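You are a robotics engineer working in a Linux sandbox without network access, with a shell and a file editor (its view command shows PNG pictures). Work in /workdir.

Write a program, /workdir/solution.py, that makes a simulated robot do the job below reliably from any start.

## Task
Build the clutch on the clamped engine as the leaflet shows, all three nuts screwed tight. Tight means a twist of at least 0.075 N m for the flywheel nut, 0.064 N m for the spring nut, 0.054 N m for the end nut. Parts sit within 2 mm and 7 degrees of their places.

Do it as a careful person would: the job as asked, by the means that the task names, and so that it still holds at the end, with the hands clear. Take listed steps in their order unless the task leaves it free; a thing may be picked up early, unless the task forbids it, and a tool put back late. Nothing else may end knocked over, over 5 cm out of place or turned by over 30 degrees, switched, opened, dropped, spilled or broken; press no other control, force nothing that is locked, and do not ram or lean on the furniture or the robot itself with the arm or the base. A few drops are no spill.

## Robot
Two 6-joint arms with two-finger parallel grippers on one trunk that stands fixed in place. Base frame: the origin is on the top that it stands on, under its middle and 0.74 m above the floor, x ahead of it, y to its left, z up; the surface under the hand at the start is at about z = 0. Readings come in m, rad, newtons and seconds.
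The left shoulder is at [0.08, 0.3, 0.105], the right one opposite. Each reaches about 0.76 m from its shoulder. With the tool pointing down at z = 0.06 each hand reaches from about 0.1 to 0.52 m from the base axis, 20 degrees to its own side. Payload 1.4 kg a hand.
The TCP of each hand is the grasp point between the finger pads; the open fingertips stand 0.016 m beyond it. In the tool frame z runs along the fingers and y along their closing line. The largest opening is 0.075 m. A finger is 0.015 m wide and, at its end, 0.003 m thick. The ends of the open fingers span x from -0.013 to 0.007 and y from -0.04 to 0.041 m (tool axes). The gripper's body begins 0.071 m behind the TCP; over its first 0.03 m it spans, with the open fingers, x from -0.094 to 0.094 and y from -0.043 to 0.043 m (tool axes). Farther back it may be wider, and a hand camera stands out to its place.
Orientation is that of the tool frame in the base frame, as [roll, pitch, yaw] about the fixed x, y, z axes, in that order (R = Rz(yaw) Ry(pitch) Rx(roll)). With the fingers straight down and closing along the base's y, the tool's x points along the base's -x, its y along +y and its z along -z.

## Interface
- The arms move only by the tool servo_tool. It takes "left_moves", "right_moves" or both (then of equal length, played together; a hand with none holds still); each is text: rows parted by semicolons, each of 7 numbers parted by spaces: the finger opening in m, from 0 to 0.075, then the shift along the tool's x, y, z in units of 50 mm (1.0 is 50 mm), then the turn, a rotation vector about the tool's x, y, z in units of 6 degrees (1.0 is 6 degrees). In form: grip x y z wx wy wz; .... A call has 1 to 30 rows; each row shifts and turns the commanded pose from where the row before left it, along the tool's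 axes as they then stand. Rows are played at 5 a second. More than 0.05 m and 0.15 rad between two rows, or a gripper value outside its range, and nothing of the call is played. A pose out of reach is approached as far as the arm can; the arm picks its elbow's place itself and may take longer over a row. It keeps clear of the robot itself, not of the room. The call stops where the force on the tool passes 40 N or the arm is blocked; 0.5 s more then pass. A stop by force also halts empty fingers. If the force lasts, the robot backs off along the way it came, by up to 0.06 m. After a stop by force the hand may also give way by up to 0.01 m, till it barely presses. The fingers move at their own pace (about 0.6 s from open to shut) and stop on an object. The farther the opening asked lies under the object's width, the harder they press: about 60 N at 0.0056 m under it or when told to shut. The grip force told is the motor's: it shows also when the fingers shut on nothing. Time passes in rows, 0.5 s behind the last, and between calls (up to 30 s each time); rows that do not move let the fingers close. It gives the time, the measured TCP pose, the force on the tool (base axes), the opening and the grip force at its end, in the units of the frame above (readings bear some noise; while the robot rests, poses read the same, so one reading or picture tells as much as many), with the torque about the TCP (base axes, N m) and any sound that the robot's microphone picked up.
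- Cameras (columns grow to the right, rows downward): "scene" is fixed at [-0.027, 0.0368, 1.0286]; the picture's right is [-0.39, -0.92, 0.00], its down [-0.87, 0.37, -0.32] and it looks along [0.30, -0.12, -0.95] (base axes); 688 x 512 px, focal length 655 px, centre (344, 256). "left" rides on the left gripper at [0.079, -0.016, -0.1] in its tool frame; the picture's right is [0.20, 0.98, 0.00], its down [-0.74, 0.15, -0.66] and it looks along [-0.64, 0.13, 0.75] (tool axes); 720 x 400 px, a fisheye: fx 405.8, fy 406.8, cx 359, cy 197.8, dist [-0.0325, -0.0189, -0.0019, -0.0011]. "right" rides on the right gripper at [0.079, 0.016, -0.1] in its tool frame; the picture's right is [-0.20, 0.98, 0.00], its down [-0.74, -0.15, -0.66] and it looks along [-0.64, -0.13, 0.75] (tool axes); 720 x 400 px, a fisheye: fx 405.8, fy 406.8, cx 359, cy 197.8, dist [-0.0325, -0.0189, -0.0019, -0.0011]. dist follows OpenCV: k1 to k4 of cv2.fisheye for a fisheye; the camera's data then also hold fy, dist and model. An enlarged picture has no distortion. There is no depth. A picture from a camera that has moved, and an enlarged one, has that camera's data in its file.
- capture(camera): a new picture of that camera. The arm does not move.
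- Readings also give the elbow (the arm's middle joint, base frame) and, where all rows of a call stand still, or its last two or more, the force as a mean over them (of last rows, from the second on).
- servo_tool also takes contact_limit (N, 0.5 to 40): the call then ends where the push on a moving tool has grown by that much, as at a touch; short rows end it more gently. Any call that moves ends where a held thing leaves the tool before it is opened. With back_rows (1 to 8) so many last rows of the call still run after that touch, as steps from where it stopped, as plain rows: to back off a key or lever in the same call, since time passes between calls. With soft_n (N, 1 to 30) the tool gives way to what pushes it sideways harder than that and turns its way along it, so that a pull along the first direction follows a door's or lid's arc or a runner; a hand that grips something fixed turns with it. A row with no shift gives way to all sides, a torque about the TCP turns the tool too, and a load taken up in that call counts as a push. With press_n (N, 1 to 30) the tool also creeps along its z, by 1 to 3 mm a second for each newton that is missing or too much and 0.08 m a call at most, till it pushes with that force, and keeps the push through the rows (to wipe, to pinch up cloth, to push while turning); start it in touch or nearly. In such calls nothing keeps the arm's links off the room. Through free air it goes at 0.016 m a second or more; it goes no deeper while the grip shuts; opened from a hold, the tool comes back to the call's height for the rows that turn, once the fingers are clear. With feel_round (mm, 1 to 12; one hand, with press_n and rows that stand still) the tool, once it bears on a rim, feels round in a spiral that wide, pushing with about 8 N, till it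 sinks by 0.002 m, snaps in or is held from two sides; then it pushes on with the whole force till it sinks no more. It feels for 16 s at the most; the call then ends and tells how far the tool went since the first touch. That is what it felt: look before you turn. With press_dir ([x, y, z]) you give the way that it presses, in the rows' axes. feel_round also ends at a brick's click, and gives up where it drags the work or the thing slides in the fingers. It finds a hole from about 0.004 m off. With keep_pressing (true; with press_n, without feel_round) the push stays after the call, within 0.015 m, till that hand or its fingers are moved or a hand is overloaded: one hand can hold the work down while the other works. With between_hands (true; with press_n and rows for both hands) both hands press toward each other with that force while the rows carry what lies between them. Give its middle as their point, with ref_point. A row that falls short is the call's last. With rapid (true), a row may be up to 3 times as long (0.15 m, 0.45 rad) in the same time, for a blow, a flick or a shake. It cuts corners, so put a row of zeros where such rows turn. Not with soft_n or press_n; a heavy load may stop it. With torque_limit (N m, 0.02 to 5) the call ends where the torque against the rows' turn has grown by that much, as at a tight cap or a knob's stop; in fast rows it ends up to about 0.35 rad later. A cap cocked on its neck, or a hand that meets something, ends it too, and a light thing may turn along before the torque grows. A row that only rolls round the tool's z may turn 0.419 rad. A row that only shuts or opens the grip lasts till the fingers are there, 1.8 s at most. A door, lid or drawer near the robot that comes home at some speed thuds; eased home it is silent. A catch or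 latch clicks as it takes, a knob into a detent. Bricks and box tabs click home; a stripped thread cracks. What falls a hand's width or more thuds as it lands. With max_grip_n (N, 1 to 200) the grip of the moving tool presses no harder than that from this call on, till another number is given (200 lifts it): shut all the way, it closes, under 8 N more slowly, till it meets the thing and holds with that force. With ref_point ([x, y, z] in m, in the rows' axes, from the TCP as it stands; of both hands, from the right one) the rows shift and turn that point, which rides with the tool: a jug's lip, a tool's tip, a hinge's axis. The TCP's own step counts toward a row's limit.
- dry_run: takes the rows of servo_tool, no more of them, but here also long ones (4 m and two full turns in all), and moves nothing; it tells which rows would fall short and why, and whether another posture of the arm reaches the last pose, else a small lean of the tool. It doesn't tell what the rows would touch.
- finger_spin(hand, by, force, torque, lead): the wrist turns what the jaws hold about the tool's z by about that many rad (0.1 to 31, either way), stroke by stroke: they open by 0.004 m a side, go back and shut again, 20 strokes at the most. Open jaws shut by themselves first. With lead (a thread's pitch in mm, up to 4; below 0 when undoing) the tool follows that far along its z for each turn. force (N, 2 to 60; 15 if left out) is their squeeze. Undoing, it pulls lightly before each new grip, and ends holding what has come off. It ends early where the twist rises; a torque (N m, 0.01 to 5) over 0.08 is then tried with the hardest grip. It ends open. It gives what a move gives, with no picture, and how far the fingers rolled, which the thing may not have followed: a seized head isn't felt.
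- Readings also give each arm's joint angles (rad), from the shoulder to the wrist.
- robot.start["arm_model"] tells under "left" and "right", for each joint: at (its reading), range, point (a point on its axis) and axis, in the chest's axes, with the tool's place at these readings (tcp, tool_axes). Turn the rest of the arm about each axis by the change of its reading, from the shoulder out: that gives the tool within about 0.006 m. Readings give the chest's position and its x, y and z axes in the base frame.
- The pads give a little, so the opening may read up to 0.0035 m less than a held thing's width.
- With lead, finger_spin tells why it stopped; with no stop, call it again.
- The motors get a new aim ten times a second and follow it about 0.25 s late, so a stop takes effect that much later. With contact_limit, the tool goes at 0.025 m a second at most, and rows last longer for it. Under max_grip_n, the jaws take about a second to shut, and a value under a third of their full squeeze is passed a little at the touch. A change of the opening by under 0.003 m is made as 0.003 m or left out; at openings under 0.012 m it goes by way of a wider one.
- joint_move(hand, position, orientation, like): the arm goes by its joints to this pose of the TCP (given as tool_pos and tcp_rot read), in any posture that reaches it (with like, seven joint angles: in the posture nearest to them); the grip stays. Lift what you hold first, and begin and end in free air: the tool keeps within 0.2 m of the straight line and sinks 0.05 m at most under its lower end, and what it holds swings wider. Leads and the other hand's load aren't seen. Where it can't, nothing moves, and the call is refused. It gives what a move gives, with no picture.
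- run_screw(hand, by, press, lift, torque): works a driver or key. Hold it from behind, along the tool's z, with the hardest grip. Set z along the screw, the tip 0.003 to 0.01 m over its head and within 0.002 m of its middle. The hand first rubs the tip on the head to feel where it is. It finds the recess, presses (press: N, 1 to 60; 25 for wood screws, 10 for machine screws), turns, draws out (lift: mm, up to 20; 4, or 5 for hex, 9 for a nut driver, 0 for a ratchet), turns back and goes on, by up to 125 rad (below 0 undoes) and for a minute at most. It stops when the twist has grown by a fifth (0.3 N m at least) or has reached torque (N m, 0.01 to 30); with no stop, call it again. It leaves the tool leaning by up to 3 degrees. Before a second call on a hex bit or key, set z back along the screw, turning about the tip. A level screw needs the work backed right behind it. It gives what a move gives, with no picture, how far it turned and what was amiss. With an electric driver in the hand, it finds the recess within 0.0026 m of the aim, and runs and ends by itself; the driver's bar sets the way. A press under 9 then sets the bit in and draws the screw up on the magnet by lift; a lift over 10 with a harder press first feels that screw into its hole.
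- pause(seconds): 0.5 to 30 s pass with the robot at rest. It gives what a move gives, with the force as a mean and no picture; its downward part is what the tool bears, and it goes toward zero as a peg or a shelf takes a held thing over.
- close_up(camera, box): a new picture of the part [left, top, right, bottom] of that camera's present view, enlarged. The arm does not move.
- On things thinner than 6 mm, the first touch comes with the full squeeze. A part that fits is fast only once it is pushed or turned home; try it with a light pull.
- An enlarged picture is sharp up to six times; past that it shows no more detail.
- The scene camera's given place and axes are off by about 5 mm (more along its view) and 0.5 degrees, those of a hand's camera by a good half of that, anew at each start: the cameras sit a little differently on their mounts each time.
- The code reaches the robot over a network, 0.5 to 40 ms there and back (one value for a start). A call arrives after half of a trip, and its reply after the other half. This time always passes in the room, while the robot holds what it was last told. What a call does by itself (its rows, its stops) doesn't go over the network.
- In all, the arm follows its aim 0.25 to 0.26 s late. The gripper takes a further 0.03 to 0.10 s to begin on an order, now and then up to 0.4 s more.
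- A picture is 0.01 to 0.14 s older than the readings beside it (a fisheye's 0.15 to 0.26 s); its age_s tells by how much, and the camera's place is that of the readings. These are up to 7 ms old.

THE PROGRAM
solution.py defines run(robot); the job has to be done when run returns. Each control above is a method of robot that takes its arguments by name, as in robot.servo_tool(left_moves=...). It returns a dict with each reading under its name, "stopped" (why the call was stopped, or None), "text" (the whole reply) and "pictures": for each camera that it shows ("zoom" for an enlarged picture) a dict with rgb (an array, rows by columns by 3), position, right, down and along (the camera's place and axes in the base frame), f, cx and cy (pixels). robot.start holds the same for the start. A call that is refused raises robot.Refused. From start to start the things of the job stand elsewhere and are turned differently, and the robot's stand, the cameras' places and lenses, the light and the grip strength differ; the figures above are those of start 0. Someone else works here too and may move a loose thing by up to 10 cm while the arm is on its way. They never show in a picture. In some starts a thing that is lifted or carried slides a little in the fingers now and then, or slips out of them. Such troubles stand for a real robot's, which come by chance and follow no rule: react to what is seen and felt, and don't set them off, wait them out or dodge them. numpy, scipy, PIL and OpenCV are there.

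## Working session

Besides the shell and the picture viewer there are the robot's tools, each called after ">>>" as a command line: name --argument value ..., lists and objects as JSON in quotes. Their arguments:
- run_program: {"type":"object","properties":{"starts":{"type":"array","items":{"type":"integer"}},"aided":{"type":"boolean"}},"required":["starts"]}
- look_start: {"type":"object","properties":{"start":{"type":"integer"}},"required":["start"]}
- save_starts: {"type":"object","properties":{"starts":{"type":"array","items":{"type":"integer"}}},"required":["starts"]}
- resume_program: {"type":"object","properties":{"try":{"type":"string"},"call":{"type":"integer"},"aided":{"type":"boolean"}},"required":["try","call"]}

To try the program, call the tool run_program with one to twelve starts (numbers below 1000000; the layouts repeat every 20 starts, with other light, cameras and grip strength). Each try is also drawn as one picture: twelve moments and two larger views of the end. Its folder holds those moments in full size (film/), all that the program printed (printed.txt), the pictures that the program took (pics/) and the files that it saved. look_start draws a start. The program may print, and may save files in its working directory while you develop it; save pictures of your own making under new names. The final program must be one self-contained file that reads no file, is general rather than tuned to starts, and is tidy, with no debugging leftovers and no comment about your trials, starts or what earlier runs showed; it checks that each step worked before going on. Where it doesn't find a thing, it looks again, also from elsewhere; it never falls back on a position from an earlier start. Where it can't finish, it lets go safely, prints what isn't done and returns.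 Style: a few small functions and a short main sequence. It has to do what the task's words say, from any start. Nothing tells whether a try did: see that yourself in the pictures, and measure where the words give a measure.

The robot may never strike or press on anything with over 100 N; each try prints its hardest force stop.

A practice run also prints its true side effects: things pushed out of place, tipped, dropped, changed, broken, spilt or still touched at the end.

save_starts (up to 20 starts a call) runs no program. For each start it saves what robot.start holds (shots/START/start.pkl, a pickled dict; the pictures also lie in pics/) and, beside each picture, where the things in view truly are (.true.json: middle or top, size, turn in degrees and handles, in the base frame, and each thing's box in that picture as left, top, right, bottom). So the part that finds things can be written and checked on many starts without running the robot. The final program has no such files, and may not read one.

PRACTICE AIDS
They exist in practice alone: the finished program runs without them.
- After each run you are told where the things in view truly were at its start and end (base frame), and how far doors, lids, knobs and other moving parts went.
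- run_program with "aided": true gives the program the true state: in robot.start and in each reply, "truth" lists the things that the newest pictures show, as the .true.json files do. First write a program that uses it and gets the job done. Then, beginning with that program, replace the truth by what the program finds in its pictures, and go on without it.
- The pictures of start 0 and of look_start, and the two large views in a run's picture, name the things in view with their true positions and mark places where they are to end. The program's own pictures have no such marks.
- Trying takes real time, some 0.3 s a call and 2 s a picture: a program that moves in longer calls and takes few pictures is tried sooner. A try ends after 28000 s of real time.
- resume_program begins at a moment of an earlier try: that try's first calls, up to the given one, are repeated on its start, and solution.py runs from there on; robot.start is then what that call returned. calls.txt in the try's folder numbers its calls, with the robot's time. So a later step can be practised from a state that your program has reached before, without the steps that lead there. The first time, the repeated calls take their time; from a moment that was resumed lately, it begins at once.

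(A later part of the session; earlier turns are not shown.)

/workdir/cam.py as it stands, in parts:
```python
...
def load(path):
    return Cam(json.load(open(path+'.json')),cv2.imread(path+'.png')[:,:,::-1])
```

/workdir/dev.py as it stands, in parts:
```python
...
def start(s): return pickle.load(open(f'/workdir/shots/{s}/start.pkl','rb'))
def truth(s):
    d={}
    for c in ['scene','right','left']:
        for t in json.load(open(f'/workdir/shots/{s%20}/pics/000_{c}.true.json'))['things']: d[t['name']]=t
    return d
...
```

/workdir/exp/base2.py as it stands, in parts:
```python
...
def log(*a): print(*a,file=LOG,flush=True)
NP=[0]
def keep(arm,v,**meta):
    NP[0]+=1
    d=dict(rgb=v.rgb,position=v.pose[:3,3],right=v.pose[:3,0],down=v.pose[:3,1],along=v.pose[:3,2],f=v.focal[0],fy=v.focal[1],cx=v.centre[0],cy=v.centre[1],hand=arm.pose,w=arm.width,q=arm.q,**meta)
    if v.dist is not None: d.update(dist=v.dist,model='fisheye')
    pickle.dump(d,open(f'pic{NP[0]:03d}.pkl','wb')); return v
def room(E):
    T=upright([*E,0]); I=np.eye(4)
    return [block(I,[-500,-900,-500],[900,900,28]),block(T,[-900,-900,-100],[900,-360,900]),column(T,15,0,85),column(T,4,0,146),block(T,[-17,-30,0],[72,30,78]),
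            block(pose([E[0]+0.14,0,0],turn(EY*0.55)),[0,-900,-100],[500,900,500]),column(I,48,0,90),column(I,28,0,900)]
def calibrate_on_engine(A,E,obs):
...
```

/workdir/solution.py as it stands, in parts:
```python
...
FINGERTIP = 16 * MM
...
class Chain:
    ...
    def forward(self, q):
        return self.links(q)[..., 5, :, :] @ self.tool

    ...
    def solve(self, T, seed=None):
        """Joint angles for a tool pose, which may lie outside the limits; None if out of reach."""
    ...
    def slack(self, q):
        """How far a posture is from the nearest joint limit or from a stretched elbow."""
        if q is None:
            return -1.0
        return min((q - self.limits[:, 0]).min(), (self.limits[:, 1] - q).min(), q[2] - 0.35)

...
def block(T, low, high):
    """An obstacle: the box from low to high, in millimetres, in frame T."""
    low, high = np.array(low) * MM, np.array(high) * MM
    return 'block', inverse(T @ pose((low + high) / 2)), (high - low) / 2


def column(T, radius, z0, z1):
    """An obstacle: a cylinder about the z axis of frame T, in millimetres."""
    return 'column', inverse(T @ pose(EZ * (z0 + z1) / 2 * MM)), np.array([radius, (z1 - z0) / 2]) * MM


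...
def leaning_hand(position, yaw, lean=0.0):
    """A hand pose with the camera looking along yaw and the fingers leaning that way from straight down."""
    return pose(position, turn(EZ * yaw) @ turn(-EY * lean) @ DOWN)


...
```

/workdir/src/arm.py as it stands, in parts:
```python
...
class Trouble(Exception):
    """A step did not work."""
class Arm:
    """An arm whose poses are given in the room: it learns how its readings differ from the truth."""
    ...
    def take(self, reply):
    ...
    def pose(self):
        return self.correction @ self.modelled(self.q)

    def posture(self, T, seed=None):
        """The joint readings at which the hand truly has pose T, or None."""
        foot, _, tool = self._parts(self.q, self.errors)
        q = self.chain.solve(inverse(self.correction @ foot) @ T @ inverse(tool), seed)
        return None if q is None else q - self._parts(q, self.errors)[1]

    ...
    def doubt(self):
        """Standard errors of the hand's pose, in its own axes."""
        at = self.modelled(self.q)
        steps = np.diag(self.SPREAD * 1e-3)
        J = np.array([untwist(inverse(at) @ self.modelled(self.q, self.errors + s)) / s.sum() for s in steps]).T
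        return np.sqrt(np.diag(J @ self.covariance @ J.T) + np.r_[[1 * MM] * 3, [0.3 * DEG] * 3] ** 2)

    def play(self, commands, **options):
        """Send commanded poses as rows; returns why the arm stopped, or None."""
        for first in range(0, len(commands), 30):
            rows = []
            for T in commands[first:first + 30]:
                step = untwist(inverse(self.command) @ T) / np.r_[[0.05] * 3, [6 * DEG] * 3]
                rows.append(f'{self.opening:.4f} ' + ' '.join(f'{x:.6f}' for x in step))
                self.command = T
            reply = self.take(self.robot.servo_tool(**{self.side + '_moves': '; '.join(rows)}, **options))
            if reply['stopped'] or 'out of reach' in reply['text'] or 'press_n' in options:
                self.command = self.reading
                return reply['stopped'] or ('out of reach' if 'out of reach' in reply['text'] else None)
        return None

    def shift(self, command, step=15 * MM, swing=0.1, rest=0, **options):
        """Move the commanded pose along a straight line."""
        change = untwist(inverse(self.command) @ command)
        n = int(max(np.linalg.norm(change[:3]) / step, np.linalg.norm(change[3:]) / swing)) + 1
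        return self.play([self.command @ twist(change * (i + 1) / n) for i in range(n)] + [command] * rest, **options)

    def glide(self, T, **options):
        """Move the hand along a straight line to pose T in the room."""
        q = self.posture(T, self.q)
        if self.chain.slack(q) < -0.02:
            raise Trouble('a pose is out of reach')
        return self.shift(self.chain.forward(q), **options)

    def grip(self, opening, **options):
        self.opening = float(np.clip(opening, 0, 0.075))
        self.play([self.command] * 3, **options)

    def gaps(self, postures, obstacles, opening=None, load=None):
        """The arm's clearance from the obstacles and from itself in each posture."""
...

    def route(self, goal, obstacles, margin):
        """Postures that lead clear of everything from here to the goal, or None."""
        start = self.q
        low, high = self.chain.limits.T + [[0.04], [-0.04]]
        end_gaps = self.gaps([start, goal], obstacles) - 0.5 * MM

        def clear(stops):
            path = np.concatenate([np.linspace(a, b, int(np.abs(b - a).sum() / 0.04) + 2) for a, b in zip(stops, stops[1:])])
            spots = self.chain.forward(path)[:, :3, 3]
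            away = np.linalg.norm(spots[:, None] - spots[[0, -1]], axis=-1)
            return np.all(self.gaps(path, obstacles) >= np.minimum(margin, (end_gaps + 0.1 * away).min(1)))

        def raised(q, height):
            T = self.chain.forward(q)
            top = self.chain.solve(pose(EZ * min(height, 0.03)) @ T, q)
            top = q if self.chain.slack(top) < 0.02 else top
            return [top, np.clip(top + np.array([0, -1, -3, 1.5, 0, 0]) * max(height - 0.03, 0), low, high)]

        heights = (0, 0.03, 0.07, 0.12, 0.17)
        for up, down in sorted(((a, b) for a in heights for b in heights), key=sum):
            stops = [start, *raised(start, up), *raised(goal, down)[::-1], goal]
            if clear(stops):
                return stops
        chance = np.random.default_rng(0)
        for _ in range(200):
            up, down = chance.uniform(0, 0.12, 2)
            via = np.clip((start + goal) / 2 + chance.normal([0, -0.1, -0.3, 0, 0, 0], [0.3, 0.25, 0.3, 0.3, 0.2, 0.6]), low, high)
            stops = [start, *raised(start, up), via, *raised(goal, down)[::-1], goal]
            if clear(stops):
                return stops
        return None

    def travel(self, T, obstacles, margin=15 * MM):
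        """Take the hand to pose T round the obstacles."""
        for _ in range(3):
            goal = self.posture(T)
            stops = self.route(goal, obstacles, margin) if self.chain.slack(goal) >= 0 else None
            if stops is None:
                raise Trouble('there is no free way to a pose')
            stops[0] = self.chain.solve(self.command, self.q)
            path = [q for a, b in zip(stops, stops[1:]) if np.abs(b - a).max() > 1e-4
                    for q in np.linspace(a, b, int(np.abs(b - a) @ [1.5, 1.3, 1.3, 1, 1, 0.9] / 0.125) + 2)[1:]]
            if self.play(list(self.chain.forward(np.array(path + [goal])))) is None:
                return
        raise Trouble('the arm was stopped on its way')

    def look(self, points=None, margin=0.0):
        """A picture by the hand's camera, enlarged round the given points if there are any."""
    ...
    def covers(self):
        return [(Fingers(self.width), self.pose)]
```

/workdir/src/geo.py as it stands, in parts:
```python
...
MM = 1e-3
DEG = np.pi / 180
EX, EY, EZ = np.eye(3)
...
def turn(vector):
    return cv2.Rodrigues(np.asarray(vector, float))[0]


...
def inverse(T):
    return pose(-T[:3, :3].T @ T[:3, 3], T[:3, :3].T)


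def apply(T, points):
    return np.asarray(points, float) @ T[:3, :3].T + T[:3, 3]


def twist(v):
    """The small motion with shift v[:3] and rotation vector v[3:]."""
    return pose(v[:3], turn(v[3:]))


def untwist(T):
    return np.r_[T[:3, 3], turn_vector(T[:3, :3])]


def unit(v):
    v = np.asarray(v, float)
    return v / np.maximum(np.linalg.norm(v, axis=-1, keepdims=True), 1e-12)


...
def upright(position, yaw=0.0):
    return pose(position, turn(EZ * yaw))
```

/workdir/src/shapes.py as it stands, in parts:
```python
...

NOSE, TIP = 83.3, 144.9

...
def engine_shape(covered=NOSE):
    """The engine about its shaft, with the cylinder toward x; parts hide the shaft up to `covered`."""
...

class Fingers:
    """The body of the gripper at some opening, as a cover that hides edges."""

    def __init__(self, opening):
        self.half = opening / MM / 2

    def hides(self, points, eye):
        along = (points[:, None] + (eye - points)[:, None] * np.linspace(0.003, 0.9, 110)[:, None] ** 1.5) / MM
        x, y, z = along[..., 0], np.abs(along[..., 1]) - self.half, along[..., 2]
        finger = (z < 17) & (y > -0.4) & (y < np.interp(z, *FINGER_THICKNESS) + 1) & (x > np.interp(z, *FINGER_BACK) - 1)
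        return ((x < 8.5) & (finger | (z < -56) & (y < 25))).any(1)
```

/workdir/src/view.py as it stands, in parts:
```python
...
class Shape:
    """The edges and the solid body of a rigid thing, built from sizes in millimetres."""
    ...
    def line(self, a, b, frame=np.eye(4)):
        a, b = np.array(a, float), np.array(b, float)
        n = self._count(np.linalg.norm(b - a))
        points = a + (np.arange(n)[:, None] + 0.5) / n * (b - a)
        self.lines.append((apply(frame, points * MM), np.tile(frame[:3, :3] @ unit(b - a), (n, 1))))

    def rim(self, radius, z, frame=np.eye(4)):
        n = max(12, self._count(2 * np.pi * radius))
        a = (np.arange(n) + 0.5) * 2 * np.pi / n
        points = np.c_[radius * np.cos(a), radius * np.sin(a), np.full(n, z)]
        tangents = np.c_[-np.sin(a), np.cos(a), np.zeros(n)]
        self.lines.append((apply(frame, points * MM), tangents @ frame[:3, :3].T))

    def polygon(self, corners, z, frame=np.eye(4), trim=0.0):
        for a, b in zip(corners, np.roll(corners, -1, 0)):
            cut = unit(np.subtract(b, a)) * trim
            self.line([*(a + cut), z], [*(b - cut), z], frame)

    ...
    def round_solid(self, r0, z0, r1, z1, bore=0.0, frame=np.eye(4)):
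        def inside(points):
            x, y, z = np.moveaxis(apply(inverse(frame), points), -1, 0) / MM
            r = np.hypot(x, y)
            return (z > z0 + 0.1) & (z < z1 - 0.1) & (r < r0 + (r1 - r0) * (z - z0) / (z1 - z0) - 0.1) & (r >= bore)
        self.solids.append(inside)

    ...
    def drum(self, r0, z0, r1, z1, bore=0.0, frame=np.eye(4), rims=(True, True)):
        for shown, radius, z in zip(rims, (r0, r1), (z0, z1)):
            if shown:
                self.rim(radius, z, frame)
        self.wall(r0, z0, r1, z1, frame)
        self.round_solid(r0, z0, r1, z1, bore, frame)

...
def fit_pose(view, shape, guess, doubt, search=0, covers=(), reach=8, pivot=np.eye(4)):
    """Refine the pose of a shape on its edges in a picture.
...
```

```bash
cd /workdir && ./py - <<'EOF'
s=open('src/shapes.py').read()
s=s.replace('''class Fingers:''','''def finger_shape(opening):
    """The outlines of the wide open fingers, as their camera sees them."""
    s = Shape()
    outlines = [(0.6, (6.5, 2.7, 13), (6.6, 6.92, -11)), (1.2, (6.6, 8.18, -15), (6.9, 20.4, -45)),
                (0.6, (3, 0.28, 16), (-5, 0.47, 16)), (1.2, (-9.6, -0.15, 10), (-32.9, 1.0, -16)),
                (0.15, (5.15, 1.0, 16.15), (5.15, 2.4, 16.15))]
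    for s.spacing, *ends in outlines:
        for side in (-1, 1):
            s.line(*[(x, side * (y + opening / MM / 2), z) for x, y, z in ends])
    return s


class Fingers:''')
s+='''def hexagon(radius):
    return radius * np.c_[np.cos(np.arange(6) * np.pi / 3), np.sin(np.arange(6) * np.pi / 3)]


def add_hex(s, radius, z0, z1):
    corners = hexagon(radius)
    for z in (z0, z1):
        s.polygon(corners, z, trim=0.4)
    for x, y in corners:
        s.line([x, y, z0 + 0.3], [x, y, z1 - 0.3])
    s.round_solid(0.87 * radius, z0, 0.87 * radius, z1)


def ring_shape(radius, height, bore, foot_radius=None, hole=None):
    s = Shape(0.5)
    s.drum(foot_radius or radius, 0, radius, height, bore)
    s.rim(bore, height)
    for side in (-1, 1) if hole else ():
        s.rim(hole, height, pose(EX * side * PIN_CIRCLE * MM))
    return s


def collet_shape():
    s = Shape(0.4)
    s.drum(7, 0, 7, 2)
    s.drum(5.5, 2, 4.9, 8.2, 3.65, rims=(False, True))
    s.rim(3.65, 8.2)
    return s


def flywheel_shape():
    s = ring_shape(17.4, 8, 3.8)
    s.spacing = 0.2
    for side in (-1, 1):
        s.drum(1.1, 8.5, 1.1, 15.5, frame=pose(EX * side * PIN_CIRCLE * MM), rims=(False, False))
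    return s


def flywheel_nut_shape():
    s = Shape(0.5)
    add_hex(s, 6.93, 0, 6.5)
    s.drum(5.97, 6.5, 5.97, 17.2, rims=(False, True))
    s.rim(2.8, 17.4)
    s.rim(2.8, 0)
    return s


def bell_shape():
    s = Shape(0.8)
    s.drum(16, 0, 16, 8.95)
    s.round_solid(16, 8.95, 12.57, 12.05)
    s.drum(12.57, 12.05, 12.57, 26.55)
    s.drum(12.57, 26.55, 11.2, 28.05, rims=(False, True))
    s.spacing = 0.4
    add_hex(s, 6.8, 28.05, 42)
    s.rim(2.72, 42)
    return s


def pinion_shape(teeth, radius, root, flank):
    s = Shape(0.3)
    s.polygon(hexagon(7.18), 7.1, trim=0.4)
    s.round_solid(root, 0, root, 7.1, 6.2)
    s.spacing = 0.7
    for tooth in np.arange(teeth) + 1 / 3:
        for side in (-1, 1):
            a, b = (tooth + side * np.array([flank, 0.13])) * 2 * np.pi / teeth
            s.line([root * np.cos(a), root * np.sin(a), 7.1], [radius * np.cos(b), radius * np.sin(b), 7.1])
    return s


class Part:
    """A clutch part. Its frame lies in the middle of its foot, with x through a pin, a hole or a hex corner.

    It is gripped on the diameter `girth`, with the fingertips `tips` over its foot; its foot ends up at
    the height `seat`; it looks the same after a turn by `period`.
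    """

    def __init__(self, name, shape, radius, height, girth, tips, seat, period=0):
        self.name, self.shape, self.period = name, shape, period * DEG
        self.radius, self.height, self.girth, self.tips, self.seat = np.array([radius, height, girth, tips, seat]) * MM


COLLET = Part('brass collet', collet_shape(), 7, 8, 14, -1, 83.3)
FLYWHEEL = Part('blue flywheel', flywheel_shape(), 18, 16, 35, 2, 85.3, 180)
FLYWHEEL_NUT = Part('flywheel nut', flywheel_nut_shape(), 7, 18, 12, 10, 93.3, 60)
PLATE = Part('pressure plate', ring_shape(13.6, 2.6, 7.3, hole=1.84), 13.6, 3, 27, -1, 93.3, 180)
SHOE = Part('yellow clutch shoe', ring_shape(13.65, 4.6, 7.3, hole=1.77), 13.7, 5, 27, 0, 96.3, 180)
SPRING = Part('clutch spring', ring_shape(8.8, 10.5, 7.3), 9, 11, 18, 2, 101.3)
SPRING_NUT = Part('spring nut', ring_shape(9.56, 7.85, 3.35, 9.72), 10, 8, 19.5, 1, 111.3)
BELL = Part('two-speed clutch bell', bell_shape(), 16, 42, 32, 2, 94, 60)
LARGE_PINION = Part('large pinion', pinion_shape(24, 12.67, 10.6, 0.44), 12.7, 7, 25, 0.5, 122, 60)
SMALL_PINION = Part('small pinion', pinion_shape(18, 10.38, 8.46, 0.38), 10.4, 7, 21, 0.5, 129, 60)
END_NUT = Part('end nut', ring_shape(7.15, 9.8, 3.35, 7.4), 7.5, 10, 14.5, 2, 136)
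PARTS = [COLLET, FLYWHEEL, FLYWHEEL_NUT, PLATE, SHOE, SPRING, SPRING_NUT, BELL, LARGE_PINION, SMALL_PINION, END_NUT]


'''
s=s.replace("NOSE, TIP = 83.3, 144.9","NOSE, TIP, PIN_CIRCLE = 83.3, 144.9, 10.45")
open('src/shapes.py','w').write(s)
EOF
cat >> exp/base2.py <<'EOF'
U6=np.r_[[MM]*3,[DEG]*3]
def calibrate_mount(A):
    v=A.look(apply(A.pose,[[0,0.045,0.02],[0,-0.045,0.02],[0,0.05,-0.04],[0,-0.05,-0.04]]),0.01); v.pose=A.mount
    sh=finger_shape(A.width); d=np.r_[2.5*MM,2.5*MM,4*MM,[0.25*DEG]*3]
    U,q=fit_pose(v,sh,np.eye(4),d,search=35,reach=12,pivot=A.mount)
    U,q=fit_pose(v,sh,U,d,reach=5,pivot=inverse(U)@A.mount)
    log('mount',q,untwist(inverse(A.mount)@U@A.mount)/U6)
    A.mount=inverse(U)@A.mount
def see_engine(A,T,covers=(),covered=NOSE,slack=1.0):
    sh=engine_shape(covered)
    v=A.look(apply(T,[[0,0,0.145],[0.06,0.06,0],[-0.04,-0.06,0],[0.06,-0.06,0],[-0.04,0.06,0]]),0.01)
    dbt=A.doubt()*slack; piv=inverse(T)@A.pose; cov=A.covers()+list(covers)
    U,q=fit_pose(v,sh,T,dbt,search=v.focal[0]*np.linalg.norm(dbt[:3])*2/0.25+8,pivot=piv,covers=cov,reach=12)
    U,q=fit_pose(v,sh,U,dbt,pivot=piv,covers=cov)
    return T@inverse(U)@A.pose,q,v
def true_engine(t,s=None):
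    return np.array(t['long coil spring']['centre'][:2])-[0.377,0.288]+[0.2855,-0.081]
EOF
cat > exp/e6.py <<'EOF'
def dither(A,cmd,amp=0.012,n=6,decay=0.65):
    q=A.chain.solve(cmd,A.q); sg=np.array([1,1,-1,1.5,1.5,1.5])
    A.play([A.chain.forward(q+sg*amp*(-decay)**k) for k in range(n) for _ in range(1)]+[cmd])
def run(robot):
    A=Arm(robot,'right'); A.take(robot.pause(seconds=0.5)); A.command=A.reading
    t={x['name']:x for x in robot.start['truth']}; E=true_engine(t); obs=room(E); T=upright([*E,0])
    calibrate_mount(A); calibrate_on_engine(A,E,obs)
    az=np.arctan2(E[1]+0.3,E[0]-0.06); H0=leaning_hand([*E,0.172],az,0.35)
    A.travel(H0,obs); rng=np.random.default_rng(0)
    for mode in ('plain','d1','d2','d3'):
        for k in range(4):
            H=pose(rng.uniform(-3,3,3)*MM)@H0; want=A.chain.forward(A.posture(H,A.q)); errs=[]
            cmd=want@inverse(A.reading)@A.command if k else want
            for it in range(4):
                if mode=='plain': A.shift(cmd)
                elif mode=='d1': dither(A,cmd,0.012,6,0.65)
                elif mode=='d2': dither(A,cmd,0.03,8,0.7)
                else:
                    q=A.chain.solve(cmd,A.q); sg=np.array([1,1,-1,1.5,1.5,1.5])
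                    A.play([A.chain.forward(q+sg*0.012*(-0.7)**j) for j in range(6) for _ in range(2)]+[cmd])
                e=untwist(inverse(A.reading)@want); errs.append(e/U6)
                log(mode,k,it,'err',e/U6,'dq',(A.chain.solve(cmd,A.q)-A.q)/DEG,'F',A.force)
                cmd=cmd@twist(e)
            seen,q,v=see_engine(A,T); log('   seen-model',round(q,2),untwist(inverse(A.pose)@seen)/U6)
EOF
cat > build.sh <<'EOF'
#!/bin/bash
cd /workdir; cat src/geo.py src/view.py src/kin.py src/shapes.py src/arm.py "$@" > solution.py; ./py -m py_compile solution.py
EOF
chmod +x build.sh; ./build.sh exp/base2.py exp/e6.py
```

```text
(no output)
```

>>> run_program --starts '[0]' --aided true

```text
start 0: the program ran to its end; ended at 159 s after 91 calls; force stops 0; side effects: none; picture: runs/010_start0/film.png
truly, at the start (base frame, m): brass collet middle [0.295, 0.071, 0.021], turned -65.0 degrees; blue flywheel middle [0.413, -0.06, 0.008], turned -106.0 degrees; pressure plate middle [0.295, 0.019, 0.019], turned 10.0 degrees; yellow clutch shoe middle [0.186, -0.234, 0.02], turned 26.0 degrees; clutch spring middle [0.256, 0.089, 0.005], turned -136.0 degrees; two-speed clutch bell middle [0.191, 0.039, 0.021], turned 110.0 degrees; large pinion middle [0.285, -0.249, 0.021], turned 126.0 degrees; small pinion middle [0.395, 0.019, 0.021], turned 160.0 degrees; flywheel nut middle [0.349, -0.423, 0.007], turned 171.0 degrees; spring nut middle [0.235, -0.241, 0.021], turned -99.0 degrees; end nut middle [0.345, 0.071, 0.022], turned -90.0 degrees; short coil spring middle [0.379, 0.238, 0.032], turned 120.0 degrees; thin spring collar middle [0.379, 0.288, 0.013], turned -90.0 degrees; thick spring collar middle [0.427, 0.288,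 0.016], turned -90.0 degrees; long coil spring middle [0.427, 0.238, 0.034], turned -20.0 degrees; spring cup middle [0.379, 0.338, 0.015], turned -90.0 degrees
truly, at the end (base frame, m): brass collet middle [0.295, 0.071, 0.021], turned -65.0 degrees; blue flywheel middle [0.413, -0.06, 0.008], turned -106.0 degrees; pressure plate middle [0.295, 0.019, 0.019], turned 10.0 degrees; yellow clutch shoe middle [0.186, -0.234, 0.02], turned 26.0 degrees; clutch spring middle [0.256, 0.089, 0.005], turned -136.0 degrees; two-speed clutch bell middle [0.191, 0.039, 0.021], turned 110.0 degrees; large pinion middle [0.285, -0.249, 0.021], turned 126.0 degrees; small pinion middle [0.395, 0.019, 0.021], turned 160.0 degrees; spring nut middle [0.235, -0.241, 0.021], turned -99.0 degrees; end nut middle [0.345, 0.071, 0.022], turned -90.0 degrees; short coil spring middle [0.379, 0.238, 0.032], turned 120.0 degrees; thin spring collar middle [0.379, 0.288, 0.013], turned -90.0 degrees; thick spring collar middle [0.427, 0.288, 0.016], turned -90.0 degrees; long coil spring middle [0.427, 0.238, 0.034], turned -20.0 degrees; spring cup middle [0.379, 0.338, 0.015], turned -90.0 degrees; spring cup middle [0.427, 0.338, 0.015], turned -90.0 degrees
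```

```bash
cd /workdir && cat runs/010_start0/log.txt | cut -c1-150
```

```text
mount 0.9098671674728394 [ 0.13 -0.49 -3.49 -0.47  0.18 -0.18]
engine 0.8508605360984802 [-0.64 -7.72  7.49  1.6   0.95  0.17] [16.72 12.18  7.57  1.61  3.31  2.72]
engine 0.8891220092773438 [-3.69  1.25 -1.08 -0.3   0.1  -0.26] [2.13 2.13 1.46 0.51 0.52 0.37]
engine 0.9214422106742859 [-1.35  1.11  0.31  0.29 -0.33  0.08] [1.67 1.65 1.21 0.45 0.45 0.33]
engine 0.816743016242981 [-0.73  0.92  0.43 -0.29  0.05 -0.21] [1.37 1.11 1.59 0.4  0.36 0.35]
plain 0 0 err [ 0.6  -2.09  1.32 -0.16  0.19  0.16] dq [-0.49  0.13  0.18 -0.1  -0.34 -0.31] F [0.  1.  0.3]
plain 0 1 err [-0.09  1.44  0.76  0.08  0.15 -0.11] dq [-0.15  0.31  0.11 -0.07 -0.13 -0.11] F [0.  0.2 1.6]
plain 0 2 err [-0.05  0.33  0.59  0.14  0.14  0.05] dq [-0.01  0.48  0.02 -0.02  0.07  0.07] F [-0.3  0.4  0.3]
plain 0 3 err [-0.33  0.34 -0.49 -0.04 -0.09  0.15] dq [ 0.    0.44 -0.05  0.    0.03  0.23] F [ 0.1 -0.8 -1.1]
   seen-model 0.89 [ 0.67 -0.41  0.2   0.14 -0.12  0.15]
plain 1 0 err [-0.6   1.05 -3.53 -0.11 -0.23  0.05] dq [ 0.1   0.2  -0.57  0.53 -0.05  0.38] F [-3.9 -2.9 -3.6]
plain 1 1 err [-0.01  0.25  0.4   0.01 -0.22 -0.22] dq [ 0.19  0.01 -0.26  0.17 -0.01  0.25] F [-1.  -1.2 -1.5]
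plain 1 2 err [ 0.07  0.3   0.37  0.01 -0.22 -0.22] dq [ 0.29 -0.2   0.09 -0.18  0.04  0.13] F [ 0.5  0.2 -1.5]
plain 1 3 err [ 0.13 -0.31  0.1   0.11  0.23 -0.1 ] dq [ 0.31 -0.01 -0.13  0.07  0.16  0.04] F [-4.  -1.1 -3.4]
   seen-model 0.91 [ 0.96  0.71  0.25  0.17 -0.16 -0.11]
plain 2 0 err [-0.87 -2.71  1.53 -0.13  0.26  0.27] dq [-0.31  0.5  -0.42  0.14 -0.2  -0.27] F [-4.4 -2.7 -5.1]
plain 2 1 err [-0.41 -0.84 -0.96 -0.06 -0.14  0.15] dq [-0.52  0.43 -0.56  0.22 -0.34 -0.31] F [-4.3 -2.  -4.6]
plain 2 2 err [ 1.13  1.03 -0.21 -0.21 -0.08  0.05] dq [-0.45  0.1  -0.15  0.06 -0.53 -0.2 ] F [-1.9  0.2 -2.5]
plain 2 3 err [ 0.66  0.77 -0.25  0.2  -0.07 -0.22] dq [-0.17 -0.12  0.08 -0.02 -0.23 -0.16] F [1.  1.4 1.2]
   seen-model 0.89 [ 0.98  1.    0.32  0.06 -0.13 -0.22]
plain 3 0 err [-0.51 -0.26  0.86  0.17  0.04 -0.  ] dq [-0.12  0.06  0.02 -0.11 -0.04 -0.12] F [1.4 0.3 2.3]
plain 3 1 err [-0.54  0.1   0.77  0.24 -0.08 -0.12] dq [ 0.05  0.14  0.07 -0.32  0.27 -0.07] F [-1.1 -0.3  0.4]
plain 3 2 err [ 1.   -0.03  0.59 -0.    0.32  0.01] dq [ 0.05  0.25  0.1  -0.14  0.26 -0.08] F [4.2 1.7 3.1]
plain 3 3 err [ 0.56  0.01 -0.52 -0.1   0.15  0.05] dq [-0.01  0.24  0.02  0.1   0.14 -0.08] F [1.1 0.3 1.5]
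   seen-model 0.89 [ 0.74  0.05  0.15  0.04 -0.14  0.06]
d1 0 0 err [-0.4  -0.63 -0.61  0.01 -0.11  0.25] dq [-0.15 -0.03 -0.1   0.04 -0.05  0.11] F [0.3 0.2 0.8]
d1 0 1 err [-0.58  0.65 -0.49  0.05 -0.2  -0.24] dq [ 0.03 -0.13 -0.13 -0.05  0.07  0.05] F [-0.1  0.5 -0.7]
d1 0 2 err [-0.15  0.69  0.74 -0.36  0.19  0.05] dq [-0.04  0.12 -0.27  0.04 -0.31  0.03] F [0.7 0.4 0.6]
d1 0 3 err [ 0.81 -0.66 -0.12  0.16  0.19  0.05] dq [-0.08  0.12 -0.26  0.21 -0.17  0.02] F [0.7 1.5 0.6]
   seen-model 0.91 [ 0.73  0.84  0.19  0.12 -0.15 -0.07]
d1 1 0 err [-0.75  1.34 -0.75 -0.02 -0.06 -0.  ] dq [ 0.15  0.18 -0.55  0.36 -0.1   0.24] F [-0.5  0.  -1.5]
d1 1 1 err [ 0.56 -0.93  0.37  0.   -0.06  0.05] dq [-0.03  0.02 -0.24  0.16 -0.16  0.13] F [-0.9  0.4 -1.1]
d1 1 2 err [-0.53 -0.17  0.5   0.02  0.05  0.11] dq [-0.06  0.21 -0.37  0.16 -0.15  0.21] F [0.7 0.  1.5]
d1 1 3 err [ 0.41  0.1   0.14 -0.26  0.07 -0.32] dq [-0.14  0.18 -0.29  0.17 -0.44 -0.18] F [0.3 0.7 1.3]
   seen-model 0.89 [ 1.04  0.87  0.44  0.01 -0.11 -0.15]
d1 2 0 err [-0.71 -0.66 -0.85  0.23 -0.2   0.15] dq [-0.16  0.12 -0.43  0.18 -0.22 -0.05] F [-1.2 -1.1 -1.4]
d1 2 1 err [ 0.4  -0.11  0.78  0.02  0.04  0.05] dq [-0.18  0.11 -0.22  0.02 -0.2  -0.01] F [1.1 0.8 1.7]
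d1 2 2 err [ 0.05 -0.49  0.15 -0.1   0.15  0.05] dq [-0.33  0.25 -0.35  0.17 -0.36 -0.11] F [ 0.8  0.8 -0.3]
d1 2 3 err [-0.92  0.82  0.26  0.2  -0.18 -0.23] dq [-0.03  0.28 -0.39 -0.02 -0.05 -0.05] F [-0.4 -0.1  1.1]
   seen-model 0.88 [ 0.8   0.74  0.34  0.07 -0.16 -0.06]
d1 3 0 err [-0.78 -0.17 -0.82 -0.01 -0.18 -0.01] dq [-0.07  0.25 -0.57  0.01 -0.08 -0.09] F [-1.2 -1.  -1.2]
d1 3 1 err [ 0.35 -0.65  0.33 -0.13  0.16  0.01] dq [-0.27  0.35 -0.59  0.11 -0.28 -0.27] F [-0.5 -0.4 -0.5]
d1 3 2 err [ 0.35 -0.01  0.13 -0.11  0.22  0.06] dq [-0.33  0.48 -0.71  0.32 -0.41 -0.28] F [0.8 0.6 0. ]
d1 3 3 err [-0.43 -0.08 -0.42  0.2  -0.13  0.1 ] dq [-0.25  0.44 -0.77  0.29 -0.18 -0.11] F [-2.  -1.1  0. ]
   seen-model 0.89 [ 0.91  0.44  0.2   0.08 -0.06  0.02]
d2 0 0 err [-1.8  -0.29 -0.39 -0.05  0.03  0.15] dq [-0.1   0.4  -0.65  0.28 -0.08  0.06] F [0.4 0.  0.7]
d2 0 1 err [-0.63 -0.13  0.66  0.14  0.04 -0.11] dq [-0.03  0.6  -0.78  0.24  0.08  0.01] F [-0.8  0.2 -0.9]
d2 0 2 err [-0.17  0.19 -0.91 -0.11 -0.08 -0.01] dq [-0.06  0.53 -0.9   0.35 -0.04 -0.03] F [ 0.6 -0.2  0.7]
d2 0 3 err [-0.27 -0.12  0.95 -0.11  0.03 -0.01] dq [-0.14  0.66 -0.86  0.22 -0.18 -0.11] F [3.2 1.9 1.9]
   seen-model 0.89 [ 0.97  0.28  0.33  0.04 -0.12  0.  ]
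d2 1 0 err [ 0.45  0.39 -0.21  0.    0.03 -0.01] dq [-0.06  0.58 -0.8   0.26 -0.15 -0.04] F [0.5 0.7 0.1]
d2 1 1 err [ 0.24 -0.95 -0.51  0.08  0.03  0.05] dq [-0.21  0.53 -0.84  0.38 -0.12 -0.13] F [1.  1.3 1. ]
d2 1 2 err [-0.73 -0.35  0.01  0.11 -0.21  0.25] dq [-0.25  0.5  -0.82  0.19 -0.03  0.09] F [-2.6 -2.8 -2.5]
d2 1 3 err [ 0.27  1.27  0.53 -0.27  0.26 -0.1 ] dq [-0.13  0.71 -0.96  0.38 -0.26  0.08] F [-0.3 -0.2 -0.4]
   seen-model 0.92 [ 0.89  0.68  0.03  0.07 -0.13 -0.04]
d2 2 0 err [-0.63  0.34 -0.66  0.08 -0.08 -0.12] dq [-0.02  0.74 -1.16  0.47 -0.13  0.07] F [ 0.5 -0.2  0.2]
d2 2 1 err [ 0.11 -0.5   0.53  0.03  0.03  0.05] dq [-0.1   0.77 -1.07  0.38 -0.14  0.04] F [-0.7 -0.8 -0.7]
d2 2 2 err [-0.02  0.48 -0.78  0.01 -0.14 -0.01] dq [-0.01  0.6  -1.04  0.38 -0.1   0.12] F [-0.8  0.9 -1. ]
d2 2 3 err [-0.06 -0.46  0.48  0.02  0.15 -0.11] dq [-0.06  0.78 -1.15  0.46 -0.09 -0.05] F [ 0.   0.1 -0.2]
   seen-model 0.9 [ 0.69  0.02 -0.03  0.11 -0.06  0.01]
d2 3 0 err [ 0.38  0.1  -1.12  0.11 -0.09  0.26] dq [-0.03  0.56 -1.12  0.56  0.02  0.24] F [-0.8 -1.  -0.3]
d2 3 1 err [-0.19 -0.17  0.92 -0.04  0.15 -0.11] dq [-0.06  0.79 -1.2   0.56 -0.03  0.1 ] F [-1.   0.  -1.3]
d2 3 2 err [ 0.75 -0.32 -0.53 -0.11 -0.08 -0.01] dq [-0.19  0.53 -0.96  0.51 -0.18 -0.02] F [0.3 0.3 0. ]
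d2 3 3 err [-0.85  1.19  0.59 -0.15  0.04 -0.11] dq [-0.02  0.77 -1.17  0.5  -0.28  0.01] F [1.7 1.6 2.5]
   seen-model 0.89 [ 0.97  0.97  0.34  0.06 -0.12 -0.11]
d3 0 0 err [-3.22  0.12 -0.2  -0.11 -0.07  0.05] dq [-0.05  0.63 -0.95  0.25 -0.12  0.01] F [-0.4 -0.8 -0.9]
d3 0 1 err [-0.14 -0.91 -1.24  0.18 -0.07  0.05] dq [-0.14  0.55 -1.14  0.45  0.02 -0.02] F [1.5 1.4 0.2]
d3 0 2 err [-0.08  0.16  0.18 -0.18  0.04  0.16] dq [-0.22  0.62 -1.18  0.47 -0.19  0.05] F [-0.8 -0.6 -1.8]
d3 0 3 err [-0.7   0.88  0.14  0.07 -0.06 -0.22] dq [ 0.01  0.72 -1.31  0.44 -0.03  0.06] F [-0.2  0.4 -0.5]
   seen-model 0.89 [ 0.98  0.7   0.26  0.06 -0.12 -0.1 ]
d3 1 0 err [ 0.1  -0.38  0.6  -0.16  0.21  0.06] dq [-0.14  0.92 -1.4   0.55 -0.24 -0.04] F [-0.4 -0.4  0.1]
d3 1 1 err [ 0.59 -0.18 -0.44  0.22 -0.07 -0.01] dq [-0.06  0.7  -1.22  0.51  0.01  0.04] F [-0.3 -0.5  0. ]
d3 1 2 err [ 0.26 -0.02  0.01 -0.1   0.15  0.06] dq [-0.12  0.79 -1.31  0.66 -0.11  0.03] F [-0.3  0.8  1.1]
d3 1 3 err [-0.45 -0.29 -0.04 -0.1  -0.07  0.05] dq [-0.24  0.82 -1.37  0.62 -0.26 -0.03] F [-0.1 -0.1 -0.4]
   seen-model 0.89 [ 0.73  0.19  0.57  0.04 -0.1  -0.04]
d3 2 0 err [-0.13  0.61  0.63  0.14 -0.14  0.04] dq [-0.04  0.73 -1.14  0.33 -0.04  0.2 ] F [1.4 1.1 1.3]
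d3 2 1 err [ 0.32  0.43 -0.85 -0.04  0.21 -0.11] dq [ 0.03  0.82 -1.43  0.74 -0.05  0.15] F [-0.8  0.7  0.7]
d3 2 2 err [-0.41 -0.46 -0.38 -0.11 -0.26 -0.02] dq [-0.12  0.66 -1.33  0.54 -0.22 -0.  ] F [-1.2 -1.5 -1.2]
d3 2 3 err [ 0.06  0.01  1.07  0.12  0.15 -0.  ] dq [-0.04  0.83 -1.29  0.49 -0.07  0.07] F [-0.1 -0.1 -0.5]
   seen-model 0.88 [ 0.84  0.47  0.31  0.16 -0.11 -0.02]
d3 3 0 err [ 0.27  0.02 -0.39 -0.1  -0.21 -0.02] dq [-0.09  0.56 -1.04  0.3  -0.18  0.01] F [-0.5 -0.1 -0.9]
d3 3 1 err [ 0.   -0.68  0.34  0.04  0.02  0.04] dq [-0.2   0.6  -1.    0.24 -0.19 -0.05] F [1.  0.3 0.9]
d3 3 2 err [-0.98 -0.   -0.75 -0.03 -0.09 -0.12] dq [-0.2   0.69 -1.33  0.39 -0.22 -0.17] F [-1.3 -0.1 -1. ]
d3 3 3 err [1.69 0.31 0.23 0.02 0.42 0.  ] dq [-0.13  0.74 -1.26  0.7  -0.17 -0.12] F [2.1 1.6 1.6]
   seen-model 0.91 [ 0.79  0.62  0.3   0.09 -0.17 -0.06]
```

```bash
cd /workdir && ./py - <<'EOF'
s=open('src/arm.py').read()
s=s.replace('''                return reply['stopped'] or ('out of reach' if 'out of reach' in reply['text'] else None)
        return None
''','''                return reply['stopped'] or ('out of reach' if 'out of reach' in reply['text'] else None)
        return None

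    def nudge(self, T):
        """Move the hand a little, to pose T, with a fading wiggle that frees the joints of their friction."""
        goal = self.posture(T, self.q)
        if self.chain.slack(goal) < -0.02:
            raise Trouble('a pose is out of reach')
        wiggle = np.array([1, 1, -1, 1.5, 1.5, 1.5]) * 0.005
        self.play([self.chain.forward(goal + wiggle * (-0.7) ** k) for k in range(4)] + [self.chain.forward(goal)])
        self.command = self.reading
''')
a=s.index('    def route(self'); b=s.index('    def travel(self')
s=s[:a]+'''    def route(self, goal, obstacles, margin):
        """Postures that lead clear of everything from here to the goal, or None."""
        start = self.q
        low, high = self.chain.limits.T + [[0.04, 0.04, 0.35, 0.04, 0.04, 0.04], [-0.04] * 6]
        ends = self.chain.forward(np.array([start, goal]))[:, :3, 3]
        end_gaps = self.gaps([start, goal], obstacles) - 0.5 * MM

        def clear(*stops):
            path = np.concatenate([np.linspace(a, b, int(np.abs(b - a).sum() / 0.04) + 2) for a, b in zip(stops, stops[1:])])
            away = np.linalg.norm(self.chain.forward(path)[:, None, :3, 3] - ends, axis=-1)
            need = np.minimum(margin, (end_gaps + 0.1 * away).min(1))
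            return all(np.all(self.gaps(path[k::4], obstacles) >= need[k::4]) for k in (0, 2, 1, 3) if k < len(path))

        def raised(q, height):
            top = self.chain.solve(pose(EZ * min(height, 0.03)) @ self.chain.forward(q), q)
            top = q if self.chain.slack(top) < 0.02 else top
            return [top, np.clip(top + np.array([0, -1, -3, 1.5, 0, 0]) * max(height - 0.03, 0), low, high)]

        def shortened(stops):
            for i in range(len(stops)):
                for j in range(len(stops) - 1, i + 1, -1):
                    if clear(stops[i], stops[j]):
                        del stops[i + 1:j]
                        break
            return stops

        if clear(start, goal):
            return [start, goal]
        trees = [[[q]] for q in (start, goal)]
        chance = np.random.default_rng(0)
        for trial in range(600):
            mine, other = trees[trial % 2], trees[1 - trial % 2]
            if trial < 8:
                branch = mine[0] + raised(mine[0][0], (0.03, 0.07, 0.12, 0.17)[trial // 2])
            else:
                aim = np.clip(chance.normal(start + chance.random() * (goal - start) + [0, -0.2, -0.4, 0, 0, 0], 0.5), low, high)
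                near = min(mine, key=lambda way: np.abs(way[-1] - aim).sum())
                branch = near + [near[-1] + (aim - near[-1]) * chance.choice([0.15, 0.4, 1])]
            if not clear(*branch[0 if trial < 8 else -2:]):
                continue
            mine.append(branch)
            for way in sorted(other, key=lambda way: np.abs(way[-1] - branch[-1]).sum())[:3]:
                if clear(branch[-1], way[-1]):
                    return shortened((branch + way[::-1])[::-1 if trial % 2 else 1])
        return None

'''+s[b:]
s=s.replace('''            if self.play(list(self.chain.forward(np.array(path + [goal])))) is None:
                return''','''            if self.play(list(self.chain.forward(np.array(path + [goal])))) is None:
                self.command = self.command @ twist(0.3 * untwist(inverse(self.command) @ self.reading))
                return''')
open('src/arm.py','w').write(s)
EOF
cat > exp/base3.py <<'EOF'
import os
class Count:
    def __init__(s,r,n=0): s._r=r; s.n=n; s.start=r.start; s.Refused=r.Refused; s.truth={}; s.note(r.start)
    def note(s,rep):
        for x in rep.get('truth',[]) or []: s.truth[x['name']]=x
    def __getattr__(s,k):
        f=getattr(s._r,k)
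        def g(**kw):
            s.n+=1; rep=f(**kw); s.note(rep); return rep
        return g
def save_state(A,W,tag):
    r=A.robot; A.robot=None; pickle.dump((A.__dict__,W,r.n,r.truth,NP[0]),open(f'state_{tag}.pkl','wb')); A.robot=r; log('STATE',tag,'call',r.n)
def load_state(robot,path):
    d,W,n,tr,NP[0]=pickle.load(open(path,'rb')); A=Arm.__new__(Arm); A.__dict__.update(d); A.robot=Count(robot,n); A.robot.truth.update(tr); return A,W
def fixed_room(E):
    T=upright([*E,0]); I=np.eye(4)
    return [block(I,[-500,-900,-500],[900,900,0]),block(T,[-900,-900,-100],[900,-360,900]),column(T,15,0,56),column(T,12,0,84),column(T,3,0,145),block(T,[-17,-30,0],[-2,30,58]),
            block(T,[0,-24,0],[72,24,62]),block(T,[8,-17,0],[28,17,78]),block(T,[-40,-58,0],[62,58,8]),
            block(pose([E[0]+0.14,0,0],turn(EY*0.55)),[0,-900,-100],[500,900,500]),column(I,46,0,90),column(I,26,0,900)]
def obstacles(W,but=None,high=False):
    o=fixed_room(W['E'][:2,3])
    for p in PARTS:
        if p is not but and p.name in W['at']: T=W['at'][p.name]; o.append(column(T,p.radius/MM,-8 if 0.015<T[2,3]<0.03 else 0,p.height/MM))
    if high: o.append(block(np.eye(4),[-500,-900,-500],[900,900,22]))
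    return o
def grasp(part,yaw,lean,tips=None):
    return leaning_hand(EZ*(part.tips if tips is None else tips),yaw,lean)@pose([-2*MM*min(1,lean/0.3),0,-FINGERTIP])
def fit_part(A,part,guess,doubt,search,covers=(),turns=(0,),pic=None,save=None):
    v=pic or A.look(apply(guess,[[0,0,0],[0,0,part.height]]),part.radius+search+2*MM)
    px=search*v.focal[0]/np.linalg.norm(guess[:3,3]-v.pose[:3,3]); cov=A.covers()+list(covers); piv=pose(EZ*part.height/2)
    U,q=max((fit_pose(v,part.shape,guess@upright([0,0,0],a),doubt,px,cov,12,piv) for a in turns),key=lambda f:f[1])
    U,q=fit_pose(v,part.shape,U,doubt,0,cov,6,piv)
    if save: keep(A,v,name=part.name,what=save,fit=U,quality=q)
    return U,q
def place_options(A,W,part,G,seat_yaw=0):
    obs=obstacles(W,part); out=[]
    for a in (np.arange(0,2*np.pi-1e-6,part.period)+seat_yaw if part.period and part not in(FLYWHEEL,FLYWHEEL_NUT,BELL) else np.arange(0,2*np.pi,15*DEG)):
        qs=[A.posture(W['E']@upright(EZ*z,a)@G) for z in (TIP*MM+7*MM,part.seat+3*MM)]
        sl=min(A.chain.slack(q) for q in qs)
        if sl>0.06 and A.gaps(qs,[o for o in obs],opening=part.girth+0.012).min()>-0.5*MM:
            out.append((0.3*abs(qs[0][5])+max(0,0.25-sl)*4,a))
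    return sorted(out)
def choose_grasp(A,W,part,P,seat_yaw=0,leans=(0,10,20,30,40)):
    obs=obstacles(W,part); best=None
    for lean in np.array(leans)*DEG:
        if best and best[0]<2*lean: break
        for yaw in np.arange(0,2*np.pi,15*DEG):
            G=grasp(part,yaw,lean); qs=[A.posture(pose(EZ*z)@P@G) for z in (0,0.03)]; sl=min(A.chain.slack(q) for q in qs)
            if sl<0.06: continue
            gap=A.gaps(qs,obs[1:],opening=part.girth+0.014).min()
            if gap<2*MM: continue
            cost=2*lean+0.2*abs(qs[0][5])+max(0,0.2-sl)*4+max(0,0.01-gap)*50
            if best and cost>best[0]: continue
            pl=place_options(A,W,part,G,seat_yaw)
            if pl and(best is None or cost+pl[0][0]<best[0]): best=(cost+pl[0][0],G,yaw,lean)
    if best is None: raise Trouble('no grasp')
    log(part.name,'grasp yaw/lean',best[2]/DEG,best[3]/DEG); return best[1]
def servo(A,T,tol=0.6*MM,n=4):
    A.glide(T)
    for _ in range(n):
        A.nudge(T)
        if np.linalg.norm(A.pose[:3,3]-T[:3,3])<tol: break
LOOSE=np.r_[[3*MM]*2,1.5*MM,0.01,0.01,0.1]
def pick(A,W,part,G,force=25):
    P=W['at'][part.name]; A.opening=min(0.075,part.girth+0.016)
    A.travel(pose(EZ*0.03)@P@G,obstacles(W)); A.grip(A.opening)
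    U,q=fit_part(A,part,P,LOOSE,6*MM,save='above'); log('  above',round(q,2),untwist(inverse(P)@U)/U6)
    P=U; A.glide(pose(EZ*0.008)@P@G); A.nudge(pose(EZ*0.008)@P@G)
    U,q=fit_part(A,part,P,LOOSE,2*MM,save='near'); log('  near',round(q,2),untwist(inverse(P)@U)/U6); P=U
    servo(A,P@G); log('  at',untwist(inverse(P@G)@A.pose)/U6)
    A.grip(0,max_grip_n=force); A.grip(0); log('  width',A.width,A.reply['right_finger_force'],A.force)
    held=inverse(A.pose)@P; A.glide(pose(EZ*0.03)@A.pose,step=6*MM)
    del W['at'][part.name]; A.load=np.array([[*apply(held,[0,0,part.height/2]),np.hypot(part.radius,part.height/2)]])
    return in_hand(A,part,held)
def in_hand(A,part,held):
    U,q=fit_part(A,part,A.pose@held,np.r_[[1.5*MM]*3,0.04,0.04,0.05],3*MM,save='held'); new=inverse(A.pose)@U
    log('  held',round(q,2),'moved',untwist(inverse(held)@new)/U6,'y',round(apply(new,[0,0,part.height/2])[1]/MM,2),'axis y',round(new[1,2]/DEG,2)); return new
def on_engine(W): return [(p.shape,W['at'][p.name]) for p in PARTS if p.name in W['at'] and W['at'][p.name][2,3]>0.07]
def fix_on_engine(A,W,covers=()):
    top=max([NOSE]+[(W['at'][p.name][2,3]+p.height)/MM for p in PARTS if p.name in W['at'] and W['at'][p.name][2,3]>0.07])
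    seen,q,v=see_engine(A,W['E'],list(covers)+on_engine(W),top)
    log('  engine',round(q,2),untwist(inverse(A.pose)@seen)/U6)
    if q>0.7: A.correction=seen@inverse(A.pose)@A.correction
    return v
def over_shaft(A,W,part,held,seat_yaw=0,gap=4*MM):
    a=place_options(A,W,part,inverse(held),seat_yaw)[0][1]; S=W['E']@upright(EZ*(TIP*MM+gap),a)
    A.travel(pose(EZ*3*MM)@S@inverse(held),obstacles(W,high=True),10*MM); A.nudge(S@inverse(held))
    held=in_hand(A,part,held)
    for k in range(5):
        v=fix_on_engine(A,W,[(part.shape,A.pose@held)]); e=untwist(inverse(S)@A.pose@held); log('  off',e/U6)
        if np.hypot(*e[:2])<0.4*MM: break
        A.nudge(S@inverse(held))
    keep(A,v,name=part.name,what='over')
    return S,held
def lower(A,W,part,held,S,zs,limit=10):
    for z in zs:
        T=S.copy(); T[2,3]=z; why=A.glide(T@inverse(held),step=3*MM,contact_limit=limit)
        e=untwist(inverse(T)@A.pose@held); log('  lower to',round(z/MM,1),why,e/U6,'F',A.force,A.reply['text'].split('\n')[0][:100] if why else '')
        if why: return why
def release(A,W,part,S,rise=0.065):
    A.grip(part.girth+0.010); A.load=np.zeros((0,4)); T=S.copy(); T[2,3]=part.seat
    U,q=fit_part(A,part,T,np.r_[[1*MM]*2,3*MM,0.03,0.03,0.1],4*MM,on_engine(W),save='placed'); log('  placed',round(q,2),untwist(inverse(W['E'])@U)/U6,A.robot.truth.get(part.name))
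    W['at'][part.name]=T; return U
def leave(A,W):
    H=A.pose; back=unit(H[:3,0]*[1,1,0]); A.glide(pose(EZ*0.004)@H); A.grip(0.05)
    A.glide(pose(EZ*0.02+back*0.0)@H); A.correction=np.eye(4)
def begin(robot):
    A=Arm(Count(robot),'right'); A.take(A.robot.pause(seconds=0.5)); A.command=A.reading
    t=A.robot.truth; E=true_engine(t); W=dict(E=upright([*E,0]),at={})
    for p in PARTS:
        if p.name in t and p is not FLYWHEEL_NUT: x=t[p.name]; W['at'][p.name]=upright([*x['centre'][:2],x['foot_top_z'][0]],x['yaw']*DEG)
    calibrate_mount(A); calibrate_on_engine(A,E,room(E)); return A,W
EOF
cat > exp/e7.py <<'EOF'
def run(robot):
    A,W=begin(robot); save_state(A,W,'cal')
    for part in (COLLET,FLYWHEEL):
        G=choose_grasp(A,W,part,W['at'][part.name]); held=pick(A,W,part,G)
        S,held=over_shaft(A,W,part,held)
        lower(A,W,part,held,S,[0.142,0.135,0.12,0.10,part.seat+0.004,part.seat-0.001])
        release(A,W,part,S); leave(A,W); save_state(A,W,part.name.split()[-1])
EOF
./build.sh exp/base2.py exp/base3.py exp/e7.py
```

```text
(no output)
```

>>> run_program --starts '[0]' --aided true

```text
start 0: the program crashed; ended at 21 s after 10 calls; force stops 0; side effects: none; picture: runs/011_start0/film.png
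truly, at the start (base frame, m): brass collet middle [0.295, 0.071, 0.021], turned -65.0 degrees; blue flywheel middle [0.413, -0.06, 0.008], turned -106.0 degrees; pressure plate middle [0.295, 0.019, 0.019], turned 10.0 degrees; yellow clutch shoe middle [0.186, -0.234, 0.02], turned 26.0 degrees; clutch spring middle [0.256, 0.089, 0.005], turned -136.0 degrees; two-speed clutch bell middle [0.191, 0.039, 0.021], turned 110.0 degrees; large pinion middle [0.285, -0.249, 0.021], turned 126.0 degrees; small pinion middle [0.395, 0.019, 0.021], turned 160.0 degrees; flywheel nut middle [0.349, -0.423, 0.007], turned 171.0 degrees; spring nut middle [0.235, -0.241, 0.021], turned -99.0 degrees; end nut middle [0.345, 0.071, 0.022], turned -90.0 degrees; short coil spring middle [0.379, 0.238, 0.032], turned 120.0 degrees; thin spring collar middle [0.379, 0.288, 0.013], turned -90.0 degrees; thick spring collar middle [0.427, 0.288, 0.016], turned -90.0 degrees; long coil spring middle [0.427, 0.238, 0.034], turned -20.0 degrees; spring cup middle [0.379, 0.338, 0.015], turned -90.0 degrees
truly, at the end (base frame, m): brass collet middle [0.295, 0.071, 0.021], turned -65.0 degrees; blue flywheel middle [0.413, -0.06, 0.008], turned -106.0 degrees; pressure plate middle [0.295, 0.019, 0.019], turned 10.0 degrees; yellow clutch shoe middle [0.186, -0.234, 0.02], turned 26.0 degrees; clutch spring middle [0.256, 0.089, 0.005], turned -136.0 degrees; two-speed clutch bell middle [0.191, 0.039, 0.021], turned 110.0 degrees; large pinion middle [0.285, -0.249, 0.021], turned 126.0 degrees; small pinion middle [0.395, 0.019, 0.021], turned 160.0 degrees; flywheel nut middle [0.349, -0.423, 0.007], turned 171.0 degrees; spring nut middle [0.235, -0.241, 0.021], turned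 -99.0 degrees; end nut middle [0.345, 0.071, 0.022], turned -90.0 degrees; short coil spring middle [0.379, 0.238, 0.032], turned 120.0 degrees; thin spring collar middle [0.379, 0.288, 0.013], turned -90.0 degrees; thick spring collar middle [0.427, 0.288, 0.016], turned -90.0 degrees; long coil spring middle [0.427, 0.238, 0.034], turned -20.0 degrees; spring cup middle [0.379, 0.338, 0.015], turned -90.0 degrees
Traceback (most recent call last):
  File "solution.py", line 947, in run
    A,W=begin(robot); save_state(A,W,'cal')
                      ~~~~~~~~~~^^^^^^^^^^^
  File "solution.py", line 845, in save_state
    r=A.robot; A.robot=None; pickle.dump((A.__dict__,W,r.n,r.truth,NP[0]),open(f'state_{tag}.pkl','wb')); A.robot=r; log('STATE',tag,'call',r.n)
                             ~~~~~~~~~~~^^^^^^^^^^^^^^^^^^^^^^^^^^^^^^^^^^^^^^^^^^^^^^^^^^^^^^^^^^^^^^^^
_pickle.PicklingError: Can't pickle <class '<run_path>.Chain'>: import of module '<run_path>' failed
```

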